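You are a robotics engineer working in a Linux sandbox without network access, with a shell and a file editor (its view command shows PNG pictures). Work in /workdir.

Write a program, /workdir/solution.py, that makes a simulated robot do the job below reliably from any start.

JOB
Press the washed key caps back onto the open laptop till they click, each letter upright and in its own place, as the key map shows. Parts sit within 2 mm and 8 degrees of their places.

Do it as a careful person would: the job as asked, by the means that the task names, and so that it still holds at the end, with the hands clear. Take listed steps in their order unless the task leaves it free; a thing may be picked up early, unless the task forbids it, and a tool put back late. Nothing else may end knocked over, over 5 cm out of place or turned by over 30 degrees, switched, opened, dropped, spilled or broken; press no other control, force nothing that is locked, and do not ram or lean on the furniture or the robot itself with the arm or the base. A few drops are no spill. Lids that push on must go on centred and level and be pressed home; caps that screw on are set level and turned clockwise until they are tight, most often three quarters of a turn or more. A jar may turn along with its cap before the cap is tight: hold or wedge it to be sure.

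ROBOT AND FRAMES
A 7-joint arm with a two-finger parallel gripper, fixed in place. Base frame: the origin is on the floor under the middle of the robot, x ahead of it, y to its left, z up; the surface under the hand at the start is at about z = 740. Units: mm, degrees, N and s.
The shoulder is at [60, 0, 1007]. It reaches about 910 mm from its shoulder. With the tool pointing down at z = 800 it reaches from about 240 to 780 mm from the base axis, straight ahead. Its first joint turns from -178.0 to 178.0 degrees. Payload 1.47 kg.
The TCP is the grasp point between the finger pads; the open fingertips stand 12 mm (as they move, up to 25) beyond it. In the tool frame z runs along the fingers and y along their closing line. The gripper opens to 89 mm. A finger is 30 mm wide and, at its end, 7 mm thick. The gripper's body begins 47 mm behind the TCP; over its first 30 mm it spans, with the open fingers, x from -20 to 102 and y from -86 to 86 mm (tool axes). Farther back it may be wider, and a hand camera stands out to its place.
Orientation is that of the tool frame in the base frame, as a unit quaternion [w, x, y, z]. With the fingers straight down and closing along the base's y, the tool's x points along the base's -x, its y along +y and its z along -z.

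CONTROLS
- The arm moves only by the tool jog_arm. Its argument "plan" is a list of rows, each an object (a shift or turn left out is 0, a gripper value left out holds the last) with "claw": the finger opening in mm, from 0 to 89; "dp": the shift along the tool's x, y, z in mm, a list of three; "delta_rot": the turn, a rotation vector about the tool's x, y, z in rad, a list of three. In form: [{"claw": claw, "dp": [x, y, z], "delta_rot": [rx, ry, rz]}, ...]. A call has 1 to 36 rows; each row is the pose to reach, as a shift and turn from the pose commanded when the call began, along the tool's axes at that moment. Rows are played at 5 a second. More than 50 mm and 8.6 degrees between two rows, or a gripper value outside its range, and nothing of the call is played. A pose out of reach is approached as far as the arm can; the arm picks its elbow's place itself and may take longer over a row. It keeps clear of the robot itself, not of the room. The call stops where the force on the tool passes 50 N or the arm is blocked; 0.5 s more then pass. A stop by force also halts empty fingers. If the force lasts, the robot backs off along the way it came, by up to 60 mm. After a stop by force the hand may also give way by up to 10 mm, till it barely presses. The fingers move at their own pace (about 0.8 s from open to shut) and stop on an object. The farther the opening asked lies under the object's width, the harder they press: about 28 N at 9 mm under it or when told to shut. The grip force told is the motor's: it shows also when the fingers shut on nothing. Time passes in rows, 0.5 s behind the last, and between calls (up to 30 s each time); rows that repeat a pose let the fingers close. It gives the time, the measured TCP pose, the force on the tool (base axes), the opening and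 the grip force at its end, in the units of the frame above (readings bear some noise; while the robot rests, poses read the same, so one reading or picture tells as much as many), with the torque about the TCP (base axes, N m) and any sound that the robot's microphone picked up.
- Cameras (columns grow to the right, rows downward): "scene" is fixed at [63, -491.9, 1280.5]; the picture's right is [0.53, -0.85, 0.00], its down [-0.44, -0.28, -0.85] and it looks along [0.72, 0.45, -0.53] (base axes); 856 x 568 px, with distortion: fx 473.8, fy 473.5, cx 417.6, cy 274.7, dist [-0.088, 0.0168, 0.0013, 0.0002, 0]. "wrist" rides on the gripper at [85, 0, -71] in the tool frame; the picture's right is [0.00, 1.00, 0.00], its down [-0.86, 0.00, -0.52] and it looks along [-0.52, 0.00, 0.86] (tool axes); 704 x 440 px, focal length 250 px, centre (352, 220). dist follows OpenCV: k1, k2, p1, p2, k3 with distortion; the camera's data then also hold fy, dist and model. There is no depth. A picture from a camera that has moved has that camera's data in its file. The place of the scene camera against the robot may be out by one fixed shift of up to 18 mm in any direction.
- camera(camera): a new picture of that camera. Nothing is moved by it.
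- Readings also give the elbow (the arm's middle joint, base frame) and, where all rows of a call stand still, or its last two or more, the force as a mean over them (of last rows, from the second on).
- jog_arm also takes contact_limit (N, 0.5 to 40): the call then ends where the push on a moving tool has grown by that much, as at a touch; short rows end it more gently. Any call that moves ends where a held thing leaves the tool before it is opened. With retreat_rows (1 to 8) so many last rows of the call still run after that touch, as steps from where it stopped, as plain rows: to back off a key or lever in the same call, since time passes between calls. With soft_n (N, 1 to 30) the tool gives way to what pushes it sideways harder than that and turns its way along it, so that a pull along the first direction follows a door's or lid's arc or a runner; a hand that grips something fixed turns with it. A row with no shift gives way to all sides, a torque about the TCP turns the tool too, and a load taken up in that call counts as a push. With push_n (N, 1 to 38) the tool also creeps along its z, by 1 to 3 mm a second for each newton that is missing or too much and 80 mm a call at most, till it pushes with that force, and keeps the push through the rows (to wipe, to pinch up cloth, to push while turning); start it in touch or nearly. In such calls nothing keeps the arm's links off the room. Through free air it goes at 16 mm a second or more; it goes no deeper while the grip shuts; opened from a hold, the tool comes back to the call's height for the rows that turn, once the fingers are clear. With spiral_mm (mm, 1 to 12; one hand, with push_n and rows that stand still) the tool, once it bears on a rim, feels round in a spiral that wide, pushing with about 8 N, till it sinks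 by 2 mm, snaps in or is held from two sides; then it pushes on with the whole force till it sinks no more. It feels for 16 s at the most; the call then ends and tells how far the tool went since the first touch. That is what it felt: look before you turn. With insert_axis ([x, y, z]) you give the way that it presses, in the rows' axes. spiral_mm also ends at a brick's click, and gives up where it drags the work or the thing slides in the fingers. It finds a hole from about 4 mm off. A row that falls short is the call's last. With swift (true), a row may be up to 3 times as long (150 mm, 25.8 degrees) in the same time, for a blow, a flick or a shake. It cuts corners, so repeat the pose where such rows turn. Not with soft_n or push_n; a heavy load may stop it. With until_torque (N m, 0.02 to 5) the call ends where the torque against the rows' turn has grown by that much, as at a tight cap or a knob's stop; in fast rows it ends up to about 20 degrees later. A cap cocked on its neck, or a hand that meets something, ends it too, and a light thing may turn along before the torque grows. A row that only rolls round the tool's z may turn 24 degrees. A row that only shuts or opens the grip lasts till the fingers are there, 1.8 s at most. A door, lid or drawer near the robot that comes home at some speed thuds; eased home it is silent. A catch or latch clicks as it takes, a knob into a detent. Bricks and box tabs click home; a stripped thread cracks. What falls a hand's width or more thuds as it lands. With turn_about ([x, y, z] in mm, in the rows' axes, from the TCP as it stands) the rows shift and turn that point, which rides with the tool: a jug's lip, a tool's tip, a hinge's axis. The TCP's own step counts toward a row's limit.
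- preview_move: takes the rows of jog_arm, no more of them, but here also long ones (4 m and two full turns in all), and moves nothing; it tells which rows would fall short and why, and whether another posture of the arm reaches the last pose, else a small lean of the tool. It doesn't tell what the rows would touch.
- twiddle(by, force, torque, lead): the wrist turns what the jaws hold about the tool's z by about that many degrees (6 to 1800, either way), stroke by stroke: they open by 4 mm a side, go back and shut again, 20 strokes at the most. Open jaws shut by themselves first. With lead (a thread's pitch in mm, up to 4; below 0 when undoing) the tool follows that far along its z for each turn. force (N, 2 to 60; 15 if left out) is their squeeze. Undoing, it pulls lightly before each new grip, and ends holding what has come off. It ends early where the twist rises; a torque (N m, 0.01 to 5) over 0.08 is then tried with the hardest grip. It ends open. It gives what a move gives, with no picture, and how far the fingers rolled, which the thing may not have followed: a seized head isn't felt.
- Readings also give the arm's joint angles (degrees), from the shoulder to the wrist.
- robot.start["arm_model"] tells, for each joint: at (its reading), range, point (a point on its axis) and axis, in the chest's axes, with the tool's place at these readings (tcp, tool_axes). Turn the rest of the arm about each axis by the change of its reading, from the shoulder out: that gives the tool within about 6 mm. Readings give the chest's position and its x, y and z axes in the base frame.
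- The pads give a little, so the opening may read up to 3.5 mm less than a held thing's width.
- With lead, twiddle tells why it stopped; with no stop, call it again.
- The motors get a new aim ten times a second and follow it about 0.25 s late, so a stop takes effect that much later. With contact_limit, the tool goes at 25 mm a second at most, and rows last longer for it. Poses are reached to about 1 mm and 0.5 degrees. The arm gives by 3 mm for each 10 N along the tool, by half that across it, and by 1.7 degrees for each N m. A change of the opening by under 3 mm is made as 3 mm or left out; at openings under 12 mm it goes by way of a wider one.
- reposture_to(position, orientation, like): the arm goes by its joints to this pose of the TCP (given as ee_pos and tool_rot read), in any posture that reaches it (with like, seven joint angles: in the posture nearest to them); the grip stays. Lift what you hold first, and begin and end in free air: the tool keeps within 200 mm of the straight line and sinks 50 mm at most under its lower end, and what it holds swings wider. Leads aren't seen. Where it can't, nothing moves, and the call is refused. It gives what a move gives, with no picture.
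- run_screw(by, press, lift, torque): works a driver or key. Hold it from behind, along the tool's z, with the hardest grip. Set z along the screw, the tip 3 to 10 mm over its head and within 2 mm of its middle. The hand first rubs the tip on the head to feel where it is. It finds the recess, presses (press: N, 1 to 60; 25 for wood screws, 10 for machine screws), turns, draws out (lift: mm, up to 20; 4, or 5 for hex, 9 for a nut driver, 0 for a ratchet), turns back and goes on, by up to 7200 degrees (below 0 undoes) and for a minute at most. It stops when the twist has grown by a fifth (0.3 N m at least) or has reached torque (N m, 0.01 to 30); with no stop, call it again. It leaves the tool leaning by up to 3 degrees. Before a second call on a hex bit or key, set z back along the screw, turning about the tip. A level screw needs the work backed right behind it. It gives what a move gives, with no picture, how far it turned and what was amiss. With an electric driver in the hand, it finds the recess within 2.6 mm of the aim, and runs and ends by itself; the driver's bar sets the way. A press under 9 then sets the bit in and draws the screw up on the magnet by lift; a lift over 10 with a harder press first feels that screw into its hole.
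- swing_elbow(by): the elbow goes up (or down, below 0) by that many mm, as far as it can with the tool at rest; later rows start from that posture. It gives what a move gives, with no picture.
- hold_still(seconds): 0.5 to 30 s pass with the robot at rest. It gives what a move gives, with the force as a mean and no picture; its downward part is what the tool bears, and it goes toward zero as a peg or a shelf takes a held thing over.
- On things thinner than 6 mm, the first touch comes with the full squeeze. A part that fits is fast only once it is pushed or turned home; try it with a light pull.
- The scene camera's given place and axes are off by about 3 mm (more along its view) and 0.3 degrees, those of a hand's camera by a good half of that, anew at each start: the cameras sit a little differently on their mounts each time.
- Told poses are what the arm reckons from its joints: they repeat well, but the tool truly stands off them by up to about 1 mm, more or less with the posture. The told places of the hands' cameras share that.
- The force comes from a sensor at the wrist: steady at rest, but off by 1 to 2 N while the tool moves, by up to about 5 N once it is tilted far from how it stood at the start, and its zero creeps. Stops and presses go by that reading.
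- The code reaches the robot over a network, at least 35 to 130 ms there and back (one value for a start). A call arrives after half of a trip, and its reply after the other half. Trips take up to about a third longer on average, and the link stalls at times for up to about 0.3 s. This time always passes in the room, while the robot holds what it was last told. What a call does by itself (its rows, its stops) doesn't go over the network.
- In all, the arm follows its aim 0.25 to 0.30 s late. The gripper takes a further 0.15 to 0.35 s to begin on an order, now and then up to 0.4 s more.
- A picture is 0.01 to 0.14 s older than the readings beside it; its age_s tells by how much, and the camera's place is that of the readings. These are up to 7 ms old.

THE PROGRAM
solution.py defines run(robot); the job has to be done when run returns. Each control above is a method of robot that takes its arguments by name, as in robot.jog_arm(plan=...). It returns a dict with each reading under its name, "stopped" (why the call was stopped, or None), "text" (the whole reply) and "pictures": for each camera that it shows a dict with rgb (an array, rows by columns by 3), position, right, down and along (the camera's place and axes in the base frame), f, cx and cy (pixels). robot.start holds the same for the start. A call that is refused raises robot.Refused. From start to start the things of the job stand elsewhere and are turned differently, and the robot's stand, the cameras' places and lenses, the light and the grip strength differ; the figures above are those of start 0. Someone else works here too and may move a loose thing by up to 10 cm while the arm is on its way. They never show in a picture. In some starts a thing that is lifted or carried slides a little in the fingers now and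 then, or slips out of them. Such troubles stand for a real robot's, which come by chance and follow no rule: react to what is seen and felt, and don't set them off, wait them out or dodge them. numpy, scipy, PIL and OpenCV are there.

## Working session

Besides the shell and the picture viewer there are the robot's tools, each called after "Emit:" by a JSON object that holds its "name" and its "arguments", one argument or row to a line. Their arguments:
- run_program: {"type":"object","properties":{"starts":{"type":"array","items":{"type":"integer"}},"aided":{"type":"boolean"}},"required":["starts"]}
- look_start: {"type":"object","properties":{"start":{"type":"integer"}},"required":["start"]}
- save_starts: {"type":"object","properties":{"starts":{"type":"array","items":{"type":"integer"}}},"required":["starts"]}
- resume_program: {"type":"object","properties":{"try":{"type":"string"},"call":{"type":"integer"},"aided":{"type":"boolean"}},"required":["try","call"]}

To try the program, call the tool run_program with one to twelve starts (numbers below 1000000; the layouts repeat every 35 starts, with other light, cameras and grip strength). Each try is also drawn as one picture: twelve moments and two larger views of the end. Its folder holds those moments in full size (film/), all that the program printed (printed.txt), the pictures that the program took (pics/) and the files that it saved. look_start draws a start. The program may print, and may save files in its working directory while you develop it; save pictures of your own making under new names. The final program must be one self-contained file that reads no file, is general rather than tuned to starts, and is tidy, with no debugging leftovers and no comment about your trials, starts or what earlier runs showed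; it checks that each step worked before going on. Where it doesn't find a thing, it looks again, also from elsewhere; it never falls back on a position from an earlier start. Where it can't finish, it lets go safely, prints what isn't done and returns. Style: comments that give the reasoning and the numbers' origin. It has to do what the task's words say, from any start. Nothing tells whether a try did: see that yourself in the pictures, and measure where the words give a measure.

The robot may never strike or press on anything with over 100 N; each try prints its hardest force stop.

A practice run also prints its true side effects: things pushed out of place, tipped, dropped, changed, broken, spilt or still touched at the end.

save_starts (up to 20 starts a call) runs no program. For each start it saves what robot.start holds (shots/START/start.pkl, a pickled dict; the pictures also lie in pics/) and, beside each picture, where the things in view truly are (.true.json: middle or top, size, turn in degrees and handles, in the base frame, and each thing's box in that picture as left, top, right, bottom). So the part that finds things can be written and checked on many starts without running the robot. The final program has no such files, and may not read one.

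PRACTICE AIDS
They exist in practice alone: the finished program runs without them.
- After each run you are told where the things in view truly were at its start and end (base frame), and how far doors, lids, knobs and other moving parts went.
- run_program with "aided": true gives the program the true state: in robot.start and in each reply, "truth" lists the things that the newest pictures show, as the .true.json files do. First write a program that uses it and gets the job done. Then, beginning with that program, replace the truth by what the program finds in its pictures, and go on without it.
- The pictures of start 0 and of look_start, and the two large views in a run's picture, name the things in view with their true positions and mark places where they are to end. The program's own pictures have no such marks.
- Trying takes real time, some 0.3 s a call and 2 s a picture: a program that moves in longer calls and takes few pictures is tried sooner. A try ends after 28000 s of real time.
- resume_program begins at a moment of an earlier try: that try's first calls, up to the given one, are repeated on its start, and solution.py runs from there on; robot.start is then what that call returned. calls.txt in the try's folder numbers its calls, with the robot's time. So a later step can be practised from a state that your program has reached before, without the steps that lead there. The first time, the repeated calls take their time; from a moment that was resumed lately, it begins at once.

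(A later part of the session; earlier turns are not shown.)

Emit:
{"name": "run_program", "arguments": {
  "starts": [41,42,43,44,45,46,47,48,49,50,51,52],
  "aided": true
}}

```text
start 41: the program ran to its end; ended at 22 s after 16 calls; force stops 0; side effects: none; picture: runs/022_start41/film.png
truly, at the start (base frame, mm): key cap middle [647.0, 74.0, 757.0], turned -98.0 degrees; key cap middle [602.0, 42.0, 757.0], turned -98.0 degrees; key cap middle [642.0, 37.0, 757.0], turned -98.0 degrees; key cap middle [716.0, -12.0, 757.0], turned -8.0 degrees; key cap middle [721.0, 26.0, 757.0], turned -98.0 degrees; key cap middle [766.0, 58.0, 757.0], turned -98.0 degrees; key cap middle [726.0, 64.0, 757.0], turned -98.0 degrees; key cap middle [637.0, -1.0, 757.0], turned -98.0 degrees; key cap middle [681.0, 31.0, 757.0], turned -8.0 degrees; key cap middle [687.0, 69.0, 757.0], turned -98.0 degrees; key cap middle [597.0, 5.0, 757.0], turned -98.0 degrees; key cap middle [761.0, 21.0, 757.0], turned 172.0 degrees; key cap middle [607.0, 80.0, 757.0], turned -8.0 degrees; key cap middle [676.0, -6.0, 757.0], turned 172.0 degrees; key cap middle [756.0, -17.0, 757.0], turned -98.0 degrees; white drying board middle [681.0, 31.0, 749.0], turned -98.0 degrees
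truly, at the end (base frame, mm): key cap middle [647.0, 74.0, 757.0], turned -98.0 degrees; key cap middle [602.0, 42.0, 757.0], turned -98.0 degrees; key cap middle [642.0, 37.0, 757.0], turned -98.0 degrees; key cap middle [716.0, -12.0, 757.0], turned -8.0 degrees; key cap middle [721.0, 26.0, 757.0], turned -98.0 degrees; key cap middle [766.0, 58.0, 757.0], turned -98.0 degrees; key cap middle [726.0, 64.0, 757.0], turned -98.0 degrees; key cap middle [637.0, -1.0, 757.0], turned -98.0 degrees; key cap middle [681.0, 31.0, 757.0], turned -8.0 degrees; key cap middle [687.0, 69.0, 757.0], turned -98.0 degrees; key cap middle [597.0, 5.0, 757.0], turned -98.0 degrees; key cap middle [761.0, 21.0, 757.0], turned 172.0 degrees; key cap middle [607.0, 80.0, 757.0], turned -8.0 degrees; key cap middle [676.0, -6.0, 757.0], turned 172.0 degrees; key cap middle [756.0, -17.0, 757.0], turned -98.0 degrees; white drying board middle [681.0, 31.0, 749.0], turned -98.0 degrees
Gave up: the laptop's bare seats were not found.
Not done: Q, A, Z, W, S, X, E, D, C, R, F, V, T, G, B not fitted.

start 42: the program ran to its end; ended at 682 s after 548 calls; force stops 0; side effects: none; picture: runs/022_start42/film.png
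truly, at the start (base frame, mm): key cap middle [679.0, 35.0, 757.0], turned -92.0 degrees; key cap middle [638.0, -2.0, 757.0], turned -92.0 degrees; key cap middle [678.0, -3.0, 757.0], turned -92.0 degrees; key cap middle [756.0, -44.0, 757.0], turned -2.0 degrees; key cap middle [758.0, -6.0, 757.0], turned -92.0 degrees; key cap middle [799.0, 30.0, 757.0], turned -92.0 degrees; key cap middle [759.0, 32.0, 757.0], turned -92.0 degrees; key cap middle [676.0, -41.0, 757.0], turned -92.0 degrees; key cap middle [718.0, -5.0, 757.0], turned -2.0 degrees; key cap middle [719.0, 33.0, 757.0], turned -92.0 degrees; key cap middle [636.0, -40.0, 757.0], turned -92.0 degrees; key cap middle [797.0, -8.0, 757.0], turned 178.0 degrees; key cap middle [639.0, 36.0, 757.0], turned -2.0 degrees; key cap middle [716.0, -43.0, 757.0], turned 178.0 degrees; key cap middle [796.0, -45.0, 757.0], turned -92.0 degrees; white drying board middle [718.0, -5.0, 749.0], turned -92.0 degrees
truly, at the end (base frame, mm): key cap middle [632.0, -175.0, 760.0], turned -90.0 degrees; key cap middle [632.0, -194.0, 760.0], turned -89.0 degrees; key cap middle [632.0, -213.0, 760.0], turned -90.0 degrees; key cap middle [632.0, -232.0, 760.0], turned -90.0 degrees; key cap middle [632.0, -251.0, 760.0], turned -88.0 degrees; key cap middle [613.0, -180.0, 760.0], turned -92.0 degrees; key cap middle [613.0, -199.0, 760.0], turned -91.0 degrees; key cap middle [613.0, -218.0, 760.0], turned -88.0 degrees; key cap middle [613.0, -237.0, 760.0], turned -90.0 degrees; key cap middle [613.0, -256.0, 760.0], turned -91.0 degrees; key cap middle [594.0, -190.0, 760.0], turned -91.0 degrees; key cap middle [594.0, -209.0, 760.0], turned -90.0 degrees; key cap middle [594.0, -228.0, 760.0],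 turned -89.0 degrees; key cap middle [594.0, -247.0, 760.0], turned -92.0 degrees; key cap middle [594.0, -266.0, 760.0], turned -90.0 degrees; open laptop middle [651.0, -275.0, 814.0], turned -90.0 degrees
Cap B: no clear way leads there.
All caps have clicked into their places.

start 43: the program ran to its end; ended at 690 s after 539 calls; force stops 0; side effects: none; picture: runs/022_start43/film.png
truly, at the start (base frame, mm): key cap middle [705.0, 59.0, 757.0], turned -114.0 degrees; key cap middle [653.0, 40.0, 757.0], turned -114.0 degrees; key cap middle [690.0, 24.0, 757.0], turned -114.0 degrees; key cap middle [748.0, -43.0, 757.0], turned -24.0 degrees; key cap middle [763.0, -8.0, 757.0], turned -114.0 degrees; key cap middle [815.0, 11.0, 757.0], turned -114.0 degrees; key cap middle [779.0, 27.0, 757.0], turned -114.0 degrees; key cap middle [675.0, -11.0, 757.0], turned -114.0 degrees; key cap middle [727.0, 8.0, 757.0], turned -24.0 degrees; key cap middle [742.0, 43.0, 757.0], turned -114.0 degrees; key cap middle [638.0, 5.0, 757.0], turned -114.0 degrees; key cap middle [800.0, -24.0, 757.0], turned 156.0 degrees; key cap middle [669.0, 75.0, 757.0], turned -24.0 degrees; key cap middle [711.0, -27.0, 757.0], turned 156.0 degrees; key cap middle [785.0, -59.0, 757.0], turned -114.0 degrees; kit tray middle [655.0, 260.0, 757.0], turned -90.0 degrees
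truly, at the end (base frame, mm): key cap middle [682.0, -175.0, 760.0], turned -90.0 degrees; key cap middle [682.0, -194.0, 760.0], turned -90.0 degrees; key cap middle [682.0, -213.0, 760.0], turned -93.0 degrees; key cap middle [682.0, -232.0, 760.0], turned -88.0 degrees; key cap middle [682.0, -251.0, 760.0], turned -90.0 degrees; key cap middle [663.0, -180.0, 760.0], turned -90.0 degrees; key cap middle [663.0, -199.0, 760.0], turned -90.0 degrees; key cap middle [663.0, -218.0, 760.0], turned -88.0 degrees; key cap middle [663.0, -237.0, 760.0], turned -91.0 degrees; key cap middle [663.0, -256.0, 760.0], turned -91.0 degrees; key cap middle [644.0, -190.0, 760.0], turned -90.0 degrees; key cap middle [644.0, -209.0, 760.0], turned -90.0 degrees; key cap middle [644.0, -228.0, 760.0], turned -91.0 degrees; key cap middle [644.0, -247.0, 760.0], turned -92.0 degrees; key cap middle [644.0, -266.0, 760.0], turned -92.0 degrees; open laptop middle [701.0, -275.0, 814.0], turned -90.0 degrees
Cap B: no clear way leads there.
All caps have clicked into their places.

start 44: the program ran to its end; ended at 536 s after 463 calls; force stops 0; side effects: none; picture: runs/022_start44/film.png
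truly, at the start (base frame, mm): key cap middle [579.0, 149.0, 757.0], turned -96.0 degrees; key cap middle [535.0, 116.0, 757.0], turned -96.0 degrees; key cap middle [575.0, 111.0, 757.0], turned -96.0 degrees; key cap middle [650.0, 65.0, 757.0], turned -6.0 degrees; key cap middle [654.0, 102.0, 757.0], turned -96.0 degrees; key cap middle [698.0, 136.0, 757.0], turned -96.0 degrees; key cap middle [658.0, 140.0, 757.0], turned -96.0 degrees; key cap middle [571.0, 73.0, 757.0], turned -96.0 degrees; key cap middle [614.0, 107.0, 757.0], turned -6.0 degrees; key cap middle [619.0, 144.0, 757.0], turned -96.0 degrees; key cap middle [531.0, 78.0, 757.0], turned -96.0 degrees; key cap middle [694.0, 98.0, 757.0], turned 174.0 degrees; key cap middle [539.0, 153.0, 757.0], turned -6.0 degrees; key cap middle [610.0, 69.0, 757.0], turned 174.0 degrees; key cap middle [690.0, 60.0, 757.0], turned -96.0 degrees; white drying board middle [614.0, 107.0, 749.0], turned -96.0 degrees
truly, at the end (base frame, mm): key cap middle [582.0, -75.0, 760.0], turned -91.0 degrees; key cap middle [582.0, -94.0, 760.0], turned -90.0 degrees; key cap middle [582.0, -113.0, 760.0], turned -89.0 degrees; key cap middle [582.0, -132.0, 760.0], turned -89.0 degrees; key cap middle [582.0, -151.0, 760.0], turned -91.0 degrees; key cap middle [563.0, -80.0, 760.0], turned -90.0 degrees; key cap middle [563.0, -99.0, 760.0], turned -90.0 degrees; key cap middle [563.0, -118.0, 760.0], turned -93.0 degrees; key cap middle [563.0, -137.0, 760.0], turned -90.0 degrees; key cap middle [563.0, -156.0, 760.0], turned -88.0 degrees; key cap middle [544.0, -90.0, 760.0], turned -92.0 degrees; key cap middle [544.0, -109.0, 760.0], turned -90.0 degrees; key cap middle [544.0, -128.0, 760.0],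 turned -90.0 degrees; key cap middle [544.0, -147.0, 760.0], turned -91.0 degrees; key cap middle [544.0, -166.0, 760.0], turned -90.0 degrees; open laptop middle [601.0, -175.0, 814.0], turned -90.0 degrees
All caps have clicked into their places.

start 45: the program ran to its end; ended at 553 s after 465 calls; force stops 0; side effects: none; picture: runs/022_start45/film.png
truly, at the start (base frame, mm): key cap middle [661.0, 115.0, 757.0], turned -93.0 degrees; key cap middle [619.0, 79.0, 757.0], turned -93.0 degrees; key cap middle [658.0, 77.0, 757.0], turned -93.0 degrees; key cap middle [736.0, 35.0, 757.0], turned -3.0 degrees; key cap middle [738.0, 73.0, 757.0], turned -93.0 degrees; key cap middle [780.0, 108.0, 757.0], turned -93.0 degrees; key cap middle [740.0, 111.0, 757.0], turned -93.0 degrees; key cap middle [656.0, 39.0, 757.0], turned -93.0 degrees; key cap middle [698.0, 75.0, 757.0], turned -3.0 degrees; key cap middle [700.0, 113.0, 757.0], turned -93.0 degrees; key cap middle [616.0, 41.0, 757.0], turned -93.0 degrees; key cap middle [778.0, 70.0, 757.0], turned 177.0 degrees; key cap middle [621.0, 117.0, 757.0], turned -3.0 degrees; key cap middle [696.0, 37.0, 757.0], turned 177.0 degrees; key cap middle [776.0, 32.0, 757.0], turned -93.0 degrees; open laptop middle [701.0, -225.0, 814.0], turned -90.0 degrees
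truly, at the end (base frame, mm): key cap middle [682.0, -125.0, 760.0], turned -90.0 degrees; key cap middle [682.0, -144.0, 760.0], turned -92.0 degrees; key cap middle [682.0, -163.0, 760.0], turned -91.0 degrees; key cap middle [682.0, -182.0, 760.0], turned -88.0 degrees; key cap middle [682.0, -201.0, 760.0], turned -89.0 degrees; key cap middle [663.0, -130.0, 760.0], turned -89.0 degrees; key cap middle [663.0, -149.0, 760.0], turned -89.0 degrees; key cap middle [663.0, -168.0, 760.0], turned -90.0 degrees; key cap middle [663.0, -187.0, 760.0], turned -90.0 degrees; key cap middle [663.0, -206.0, 760.0], turned -90.0 degrees; key cap middle [644.0, -140.0, 760.0], turned -88.0 degrees; key cap middle [644.0, -159.0, 760.0], turned -90.0 degrees; key cap middle [644.0, -178.0, 760.0], turned -90.0 degrees; key cap middle [644.0, -197.0, 760.0], turned -92.0 degrees; key cap middle [644.0, -216.0, 760.0], turned -89.0 degrees; open laptop middle [701.0, -225.0, 814.0], turned -90.0 degrees
All caps have clicked into their places.

start 46: the program ran to its end; ended at 587 s after 463 calls; force stops 0; side effects: none; picture: runs/022_start46/film.png
truly, at the start (base frame, mm): key cap middle [650.0, 98.0, 757.0], turned -110.0 degrees; key cap middle [600.0, 76.0, 757.0], turned -110.0 degrees; key cap middle [637.0, 63.0, 757.0], turned -110.0 degrees; key cap middle [700.0, 0.0, 757.0], turned -20.0 degrees; key cap middle [713.0, 35.0, 757.0], turned -110.0 degrees; key cap middle [763.0, 57.0, 757.0], turned -110.0 degrees; key cap middle [726.0, 71.0, 757.0], turned -110.0 degrees; key cap middle [624.0, 27.0, 757.0], turned -110.0 degrees; key cap middle [675.0, 49.0, 757.0], turned -20.0 degrees; key cap middle [688.0, 85.0,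 757.0], turned -110.0 degrees; key cap middle [587.0, 41.0, 757.0], turned -110.0 degrees; key cap middle [750.0, 22.0, 757.0], turned 160.0 degrees; key cap middle [613.0, 112.0, 757.0], turned -20.0 degrees; key cap middle [662.0, 13.0, 757.0], turned 160.0 degrees; key cap middle [737.0, -14.0, 757.0], turned -110.0 degrees; open laptop middle [651.0, -225.0, 814.0], turned -90.0 degrees
truly, at the end (base frame, mm): key cap middle [632.0, -125.0, 760.0], turned -90.0 degrees; key cap middle [632.0, -144.0, 760.0], turned -89.0 degrees; key cap middle [632.0, -163.0, 760.0], turned -88.0 degrees; key cap middle [632.0, -182.0, 760.0], turned -90.0 degrees; key cap middle [632.0, -201.0, 760.0], turned -89.0 degrees; key cap middle [613.0, -130.0, 760.0], turned -91.0 degrees; key cap middle [613.0, -149.0, 760.0], turned -89.0 degrees; key cap middle [613.0, -168.0, 760.0], turned -90.0 degrees; key cap middle [613.0, -187.0, 760.0], turned -90.0 degrees; key cap middle [613.0, -206.0, 760.0], turned -88.0 degrees; key cap middle [594.0, -140.0, 760.0], turned -91.0 degrees; key cap middle [594.0, -159.0, 760.0], turned -90.0 degrees; key cap middle [594.0, -178.0, 760.0], turned -90.0 degrees; key cap middle [594.0, -197.0, 760.0], turned -90.0 degrees; key cap middle [594.0, -216.0, 760.0], turned -90.0 degrees; open laptop middle [651.0, -225.0, 814.0], turned -90.0 degrees
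All caps have clicked into their places.

start 47: the program ran to its end; ended at 551 s after 456 calls; force stops 0; side effects: none; picture: runs/022_start47/film.png
truly, at the start (base frame, mm): key cap middle [654.0, 25.0, 757.0], turned -102.0 degrees; key cap middle [607.0, -4.0, 757.0], turned -102.0 degrees; key cap middle [646.0, -13.0, 757.0], turned -102.0 degrees; key cap middle [716.0, -67.0, 757.0], turned -12.0 degrees; key cap middle [724.0, -29.0, 757.0], turned -102.0 degrees; key cap middle [772.0, -1.0, 757.0], turned -102.0 degrees; key cap middle [732.0, 8.0, 757.0], turned -102.0 degrees; key cap middle [638.0, -50.0, 757.0], turned -102.0 degrees; key cap middle [685.0, -21.0, 757.0], turned -12.0 degrees; key cap middle [693.0, 16.0, 757.0], turned -102.0 degrees; key cap middle [599.0, -41.0, 757.0], turned -102.0 degrees; key cap middle [764.0, -38.0, 757.0], turned 168.0 degrees; key cap middle [615.0, 33.0, 757.0], turned -12.0 degrees; key cap middle [677.0, -58.0, 757.0], turned 168.0 degrees; key cap middle [756.0, -75.0, 757.0], turned -102.0 degrees; white drying board middle [685.0, -21.0, 749.0], turned -102.0 degrees
truly, at the end (base frame, mm): key cap middle [732.0, -175.0, 760.0], turned -89.0 degrees; key cap middle [732.0, -194.0, 760.0], turned -91.0 degrees; key cap middle [732.0, -213.0, 760.0], turned -90.0 degrees; key cap middle [732.0, -232.0, 760.0], turned -90.0 degrees; key cap middle [732.0, -251.0, 760.0], turned -90.0 degrees; key cap middle [713.0, -180.0, 760.0], turned -90.0 degrees; key cap middle [713.0, -199.0, 760.0], turned -91.0 degrees; key cap middle [713.0, -218.0, 760.0], turned -91.0 degrees; key cap middle [713.0, -237.0, 760.0], turned -88.0 degrees; key cap middle [713.0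, -256.0, 760.0], turned -90.0 degrees; key cap middle [694.0, -190.0, 760.0], turned -89.0 degrees; key cap middle [694.0, -209.0, 760.0], turned -90.0 degrees; key cap middle [694.0, -228.0, 760.0], turned -90.0 degrees; key cap middle [694.0, -247.0, 760.0], turned -90.0 degrees; key cap middle [694.0, -266.0, 760.0], turned -90.0 degrees; open laptop middle [751.0, -275.0, 814.0], turned -90.0 degrees
All caps have clicked into their places.

start 48: the program ran to its end; ended at 655 s after 562 calls; force stops 0; side effects: none; picture: runs/022_start48/film.png
truly, at the start (base frame, mm): key cap middle [461.0, -32.0, 757.0], turned -81.0 degrees; key cap middle [428.0, -76.0, 757.0], turned -81.0 degrees; key cap middle [467.0, -70.0, 757.0], turned -81.0 degrees; key cap middle [552.0, -94.0, 757.0], turned 9.0 degrees; key cap middle [546.0, -57.0, 757.0], turned -81.0 degrees; key cap middle [579.0, -13.0, 757.0], turned -81.0 degrees; key cap middle [540.0, -19.0, 757.0], turned -81.0 degrees; key cap middle [473.0, -107.0, 757.0], turned -81.0 degrees; key cap middle [507.0, -63.0, 757.0], turned 9.0 degrees; key cap middle [500.0, -26.0, 757.0], turned -81.0 degrees; key cap middle [434.0, -114.0, 757.0], turned -81.0 degrees; key cap middle [586.0, -50.0, 757.0], turned -171.0 degrees; key cap middle [422.0, -39.0, 757.0], turned 9.0 degrees; key cap middle [513.0, -101.0, 757.0], turned -171.0 degrees; key cap middle [592.0, -88.0, 757.0], turned -81.0 degrees; white drying board middle [507.0, -63.0, 749.0], turned -81.0 degrees
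truly, at the end (base frame, mm): key cap middle [582.0, -225.0, 760.0], turned -91.0 degrees; key cap middle [582.0, -244.0, 760.0], turned -92.0 degrees; key cap middle [582.0, -263.0, 760.0], turned -90.0 degrees; key cap middle [582.0, -282.0, 760.0], turned -89.0 degrees; key cap middle [582.0, -301.0, 760.0], turned -91.0 degrees; key cap middle [563.0, -230.0, 760.0], turned -93.0 degrees; key cap middle [563.0, -249.0, 760.0], turned -90.0 degrees; key cap middle [563.0, -268.0, 760.0], turned -88.0 degrees; key cap middle [563.0, -287.0, 760.0], turned -89.0 degrees; key cap middle [563.0, -306.0, 760.0], turned -91.0 degrees; key cap middle [544.0, -240.0, 760.0], turned -89.0 degrees; key cap middle [544.0, -259.0, 760.0], turned -92.0 degrees; key cap middle [544.0, -278.0, 760.0], turned -90.0 degrees; key cap middle [544.0, -297.0, 760.0], turned -90.0 degrees; key cap middle [544.0, -316.0, 760.0], turned -90.0 degrees; open laptop middle [601.0, -325.0, 814.0], turned -90.0 degrees
Cap C: stopped in row 8: the held thing left the tool.
All caps have clicked into their places.

start 49: the program ran to its end; ended at 569 s after 458 calls; force stops 0; side effects: none; picture: runs/022_start49/film.png
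truly, at the start (base frame, mm): key cap middle [623.0, 40.0, 757.0], turned -105.0 degrees; key cap middle [574.0, 14.0, 757.0], turned -105.0 degrees; key cap middle [613.0, 3.0, 757.0], turned -105.0 degrees; key cap middle [680.0, -54.0, 757.0], turned -15.0 degrees; key cap middle [690.0, -18.0, 757.0], turned -105.0 degrees; key cap middle [739.0, 8.0, 757.0], turned -105.0 degrees; key cap middle [700.0, 19.0, 757.0], turned -105.0 degrees; key cap middle [603.0, -33.0, 757.0], turned -105.0 degrees; key cap middle [652.0, -7.0, 757.0], turned -15.0 degrees; key cap middle [662.0, 29.0, 757.0], turned -105.0 degrees; key cap middle [564.0, -23.0, 757.0], turned -105.0 degrees; key cap middle [729.0, -28.0, 757.0], turned 165.0 degrees; key cap middle [584.0, 51.0, 757.0], turned -15.0 degrees; key cap middle [642.0, -44.0, 757.0], turned 165.0 degrees; key cap middle [719.0, -65.0, 757.0], turned -105.0 degrees; open laptop middle [651.0, -275.0, 814.0], turned -90.0 degrees
truly, at the end (base frame, mm): key cap middle [632.0, -175.0, 760.0], turned -90.0 degrees; key cap middle [632.0, -194.0, 760.0], turned -91.0 degrees; key cap middle [632.0, -213.0, 760.0], turned -92.0 degrees; key cap middle [632.0, -232.0, 760.0], turned -88.0 degrees; key cap middle [632.0, -251.0, 760.0], turned -89.0 degrees; key cap middle [613.0, -180.0, 760.0], turned -92.0 degrees; key cap middle [613.0, -199.0, 760.0], turned -90.0 degrees; key cap middle [613.0, -218.0, 760.0], turned -90.0 degrees; key cap middle [613.0, -237.0, 760.0], turned -91.0 degrees; key cap middle [613.0, -256.0, 760.0], turned -89.0 degrees; key cap middle [594.0, -190.0, 760.0], turned -90.0 degrees; key cap middle [594.0, -209.0, 760.0], turned -90.0 degrees; key cap middle [594.0, -228.0,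 760.0], turned -93.0 degrees; key cap middle [594.0, -247.0, 760.0], turned -90.0 degrees; key cap middle [594.0, -266.0, 760.0], turned -90.0 degrees; open laptop middle [651.0, -275.0, 814.0], turned -90.0 degrees
All caps have clicked into their places.

start 50: the program ran to its end; ended at 529 s after 456 calls; force stops 0; side effects: none; picture: runs/022_start50/film.png
truly, at the start (base frame, mm): key cap middle [518.0, 142.0, 757.0], turned -107.0 degrees; key cap middle [469.0, 117.0, 757.0], turned -107.0 degrees; key cap middle [508.0, 106.0, 757.0], turned -107.0 degrees; key cap middle [573.0, 46.0, 757.0], turned -17.0 degrees; key cap middle [584.0, 83.0, 757.0], turned -107.0 degrees; key cap middle [633.0, 108.0, 757.0], turned -107.0 degrees; key cap middle [595.0, 119.0, 757.0], turned -107.0 degrees; key cap middle [497.0, 69.0, 757.0], turned -107.0 degrees; key cap middle [546.0, 94.0, 757.0], turned -17.0 degrees; key cap middle [557.0, 131.0, 757.0], turned -107.0 degrees; key cap middle [458.0, 81.0, 757.0], turned -107.0 degrees; key cap middle [623.0, 72.0, 757.0], turned 163.0 degrees; key cap middle [480.0, 153.0, 757.0], turned -17.0 degrees; key cap middle [535.0, 58.0, 757.0], turned 163.0 degrees; key cap middle [612.0, 35.0, 757.0], turned -107.0 degrees; kit tray middle [605.0, 360.0, 757.0], turned -90.0 degrees
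truly, at the end (base frame, mm): key cap middle [632.0, -75.0, 760.0], turned -90.0 degrees; key cap middle [632.0, -94.0, 760.0], turned -91.0 degrees; key cap middle [632.0, -113.0, 760.0], turned -90.0 degrees; key cap middle [632.0, -132.0, 760.0], turned -90.0 degrees; key cap middle [632.0, -151.0, 760.0], turned -89.0 degrees; key cap middle [613.0, -80.0, 760.0], turned -90.0 degrees; key cap middle [613.0, -99.0, 760.0], turned -90.0 degrees; key cap middle [613.0, -118.0, 760.0], turned -91.0 degrees; key cap middle [613.0, -137.0, 760.0], turned -90.0 degrees; key cap middle [613.0, -156.0, 760.0], turned -93.0 degrees; key cap middle [594.0, -90.0, 760.0], turned -92.0 degrees; key cap middle [594.0, -109.0, 760.0], turned -89.0 degrees; key cap middle [594.0, -128.0, 760.0], turned -89.0 degrees; key cap middle [594.0, -147.0, 760.0], turned -90.0 degrees; key cap middle [594.0, -166.0, 760.0], turned -91.0 degrees; open laptop middle [651.0, -175.0, 814.0], turned -90.0 degrees
All caps have clicked into their places.

start 51: the program ran to its end; ended at 8464 s after 6361 calls; force stops 0; side effects: none; picture: runs/022_start51/film.png
truly, at the start (base frame, mm): key cap middle [641.0, 134.0, 757.0], turned -82.0 degrees; key cap middle [607.0, 91.0, 757.0], turned -82.0 degrees; key cap middle [646.0, 96.0, 757.0], turned -82.0 degrees; key cap middle [731.0, 70.0, 757.0], turned 8.0 degrees; key cap middle [726.0, 107.0, 757.0], turned -82.0 degrees; key cap middle [760.0, 150.0, 757.0], turned -82.0 degrees; key cap middle [721.0, 145.0, 757.0], turned -82.0 degrees; key cap middle [652.0, 59.0, 757.0], turned -82.0 degrees; key cap middle [686.0, 102.0, 757.0], turned 8.0 degrees; key cap middle [681.0, 139.0, 757.0],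 turned -82.0 degrees; key cap middle [612.0, 53.0, 757.0], turned -82.0 degrees; key cap middle [765.0, 113.0, 757.0], turned -172.0 degrees; key cap middle [602.0, 129.0, 757.0], turned 8.0 degrees; key cap middle [691.0, 64.0, 757.0], turned -172.0 degrees; key cap middle [770.0, 75.0, 757.0], turned -82.0 degrees; open laptop middle [751.0, -175.0, 814.0], turned -90.0 degrees
truly, at the end (base frame, mm): key cap middle [732.0, -94.0, 760.0], turned -91.0 degrees; key cap middle [732.0, -113.0, 760.0], turned -90.0 degrees; key cap middle [732.0, -132.0, 760.0], turned -90.0 degrees; key cap middle [732.0, -151.0, 760.0], turned -90.0 degrees; key cap middle [623.0, -86.0, 757.0], turned -89.0 degrees; key cap middle [713.0, -99.0, 760.0], turned -91.0 degrees; key cap middle [713.0, -118.0, 760.0], turned -93.0 degrees; key cap middle [713.0, -137.0, 760.0], turned -90.0 degrees; key cap middle [713.0, -156.0, 760.0], turned -90.0 degrees; key cap middle [694.0, -109.0, 760.0], turned -92.0 degrees; key cap middle [694.0, -128.0, 760.0], turned -89.0 degrees; key cap middle [694.0, -147.0, 760.0], turned -91.0 degrees; key cap middle [694.0, -166.0, 760.0], turned -88.0 degrees; key cap middle [618.0, -121.0, 763.0], turned -91.0 degrees; white drying board middle [686.0, 102.0, 749.0], turned -82.0 degrees; kit tray middle [705.0, 360.0, 757.0], turned -90.0 degrees
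Cap T: the cap does not lie on its seat.
Cap T: the cap does not lie on its seat.
Cap G: the cap does not lie on its seat.
Cap G: the cap does not lie on its seat.
Cap B: something lies over the seat.
Cap without a legend: the fingers met something beside the cap.
Cap without a legend: no cap is there after all.
Cap without a legend: no cap is there after all.
Cap without a legend: no cap is there after all.
Cap without a legend: no cap is there after all.
Cap without a legend: no cap is there after all.
Cap T: the cap does not lie on its seat.
Cap without a legend: no cap is there after all.
Cap without a legend: no cap is there after all.
Cap without a legend: no cap is there after all.
Cap B: the cap does not lie on its seat.
Cap without a legend: no cap is there after all.
Cap without a legend: no cap is there after all.
Cap without a legend: no cap is there after all.
Cap without a legend: no cap is there after all.
Cap without a legend: no cap is there after all.
Cap without a legend: no cap is there after all.
Cap without a legend: the cap does not lie on its seat.
Cap without a legend: no cap is there after all.
Cap without a legend: no cap is there after all.
Cap T: the cap does not lie on its seat.
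Cap without a legend: no cap is there after all.
Cap B: the cap does not lie on its seat.
Cap without a legend: the fingers met something beside the cap.
Cap without a legend: no cap is there after all.
Cap without a legend: no cap is there after all.
Cap without a legend: no cap is there after all.
Cap without a legend: no cap is there after all.
Cap without a legend: no cap is there after all.
Cap T: the cap does not lie on its seat.
Cap without a legend: no cap is there after all.
Cap without a legend: no cap is there after all.
Cap B: the cap does not lie on its seat.
Cap without a legend: the fingers met something beside the cap.
Cap without a legend: no cap is there after all.
Cap without a legend: no cap is there after all.
Cap without a legend: no cap is there after all.
Cap T: the cap does not lie on its seat.
Cap without a legend: no cap is there after all.
Cap B: the cap does not lie on its seat.
Cap without a legend: no cap is there after all.
Cap without a legend: no cap is there after all.
Cap without a legend: no cap is there after all.
Cap without a legend: no cap is there after all.
Not done: T, G, B not fitted.

start 52: the program ran to its end; ended at 563 s after 456 calls; force stops 0; side effects: none; picture: runs/022_start52/film.png
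truly, at the start (base frame, mm): key cap middle [634.0, 48.0, 757.0], turned -86.0 degrees; key cap middle [597.0, 8.0, 757.0], turned -86.0 degrees; key cap middle [637.0, 11.0, 757.0], turned -86.0 degrees; key cap middle [720.0, -21.0, 757.0], turned 4.0 degrees; key cap middle [717.0, 17.0, 757.0], turned -86.0 degrees; key cap middle [754.0, 58.0, 757.0], turned -86.0 degrees; key cap middle [714.0, 55.0, 757.0], turned -86.0 degrees; key cap middle [640.0, -27.0, 757.0], turned -86.0 degrees; key cap middle [677.0, 14.0, 757.0], turned 4.0 degrees; key cap middle [674.0, 52.0, 757.0], turned -86.0 degrees; key cap middle [600.0, -30.0, 757.0], turned -86.0 degrees; key cap middle [757.0, 20.0, 757.0], turned -176.0 degrees; key cap middle [594.0, 45.0, 757.0], turned 4.0 degrees; key cap middle [680.0, -24.0, 757.0], turned -176.0 degrees; key cap middle [760.0, -18.0, 757.0], turned -86.0 degrees; open laptop middle [751.0, -275.0, 814.0], turned -90.0 degrees
truly, at the end (base frame, mm): key cap middle [732.0, -175.0, 760.0], turned -90.0 degrees; key cap middle [732.0, -194.0, 760.0], turned -91.0 degrees; key cap middle [732.0, -213.0, 760.0], turned -90.0 degrees; key cap middle [732.0, -232.0, 760.0], turned -90.0 degrees; key cap middle [732.0, -251.0, 760.0], turned -90.0 degrees; key cap middle [713.0, -180.0, 760.0], turned -90.0 degrees; key cap middle [713.0, -199.0, 760.0], turned -92.0 degrees; key cap middle [713.0, -218.0, 760.0], turned -90.0 degrees; key cap middle [713.0, -237.0, 760.0], turned -90.0 degrees; key cap middle [713.0, -256.0, 760.0], turned -91.0 degrees; key cap middle [694.0, -190.0, 760.0], turned -90.0 degrees; key cap middle [694.0, -209.0, 760.0], turned -91.0 degrees; key cap middle [694.0, -228.0, 760.0], turned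 -90.0 degrees; key cap middle [694.0, -247.0, 760.0], turned -90.0 degrees; key cap middle [694.0, -266.0, 760.0], turned -90.0 degrees; open laptop middle [751.0, -275.0, 814.0], turned -90.0 degrees
All caps have clicked into their places.
```

```bash
cd /workdir; ls; ls dev; wc -l dev/core.py; ls runs | tail -20
```

```text
dev
out
pics
runs
shots
solution.py
start0
__pycache__
brief.sh
core.py
core_v1.py
core_v2.py
core_v3.py
exp_drop.py
exp_flip.py
held.py
inject.py
kin.py
lib.py
mk.sh
mont.py
off.py
show.py
stats.py
t1.py
t10.py
t11.py
t12.py
t13.py
t14.py
t15.py
t16.py
t17.py
t18.py
t19.py
t2.py
t20.py
t21.py
t22.py
t23.py
t24.py
t25.py
t3.py
t3b.py
t4.py
t5.py
t6.py
t7.py
t8.py
t9.py
vis.py
1507 dev/core.py
020_start34
020_start7
021_start35
021_start36
021_start37
021_start38
021_start39
021_start40
022_start41
022_start42
022_start43
022_start44
022_start45
022_start46
022_start47
022_start48
022_start49
022_start50
022_start51
022_start52
```

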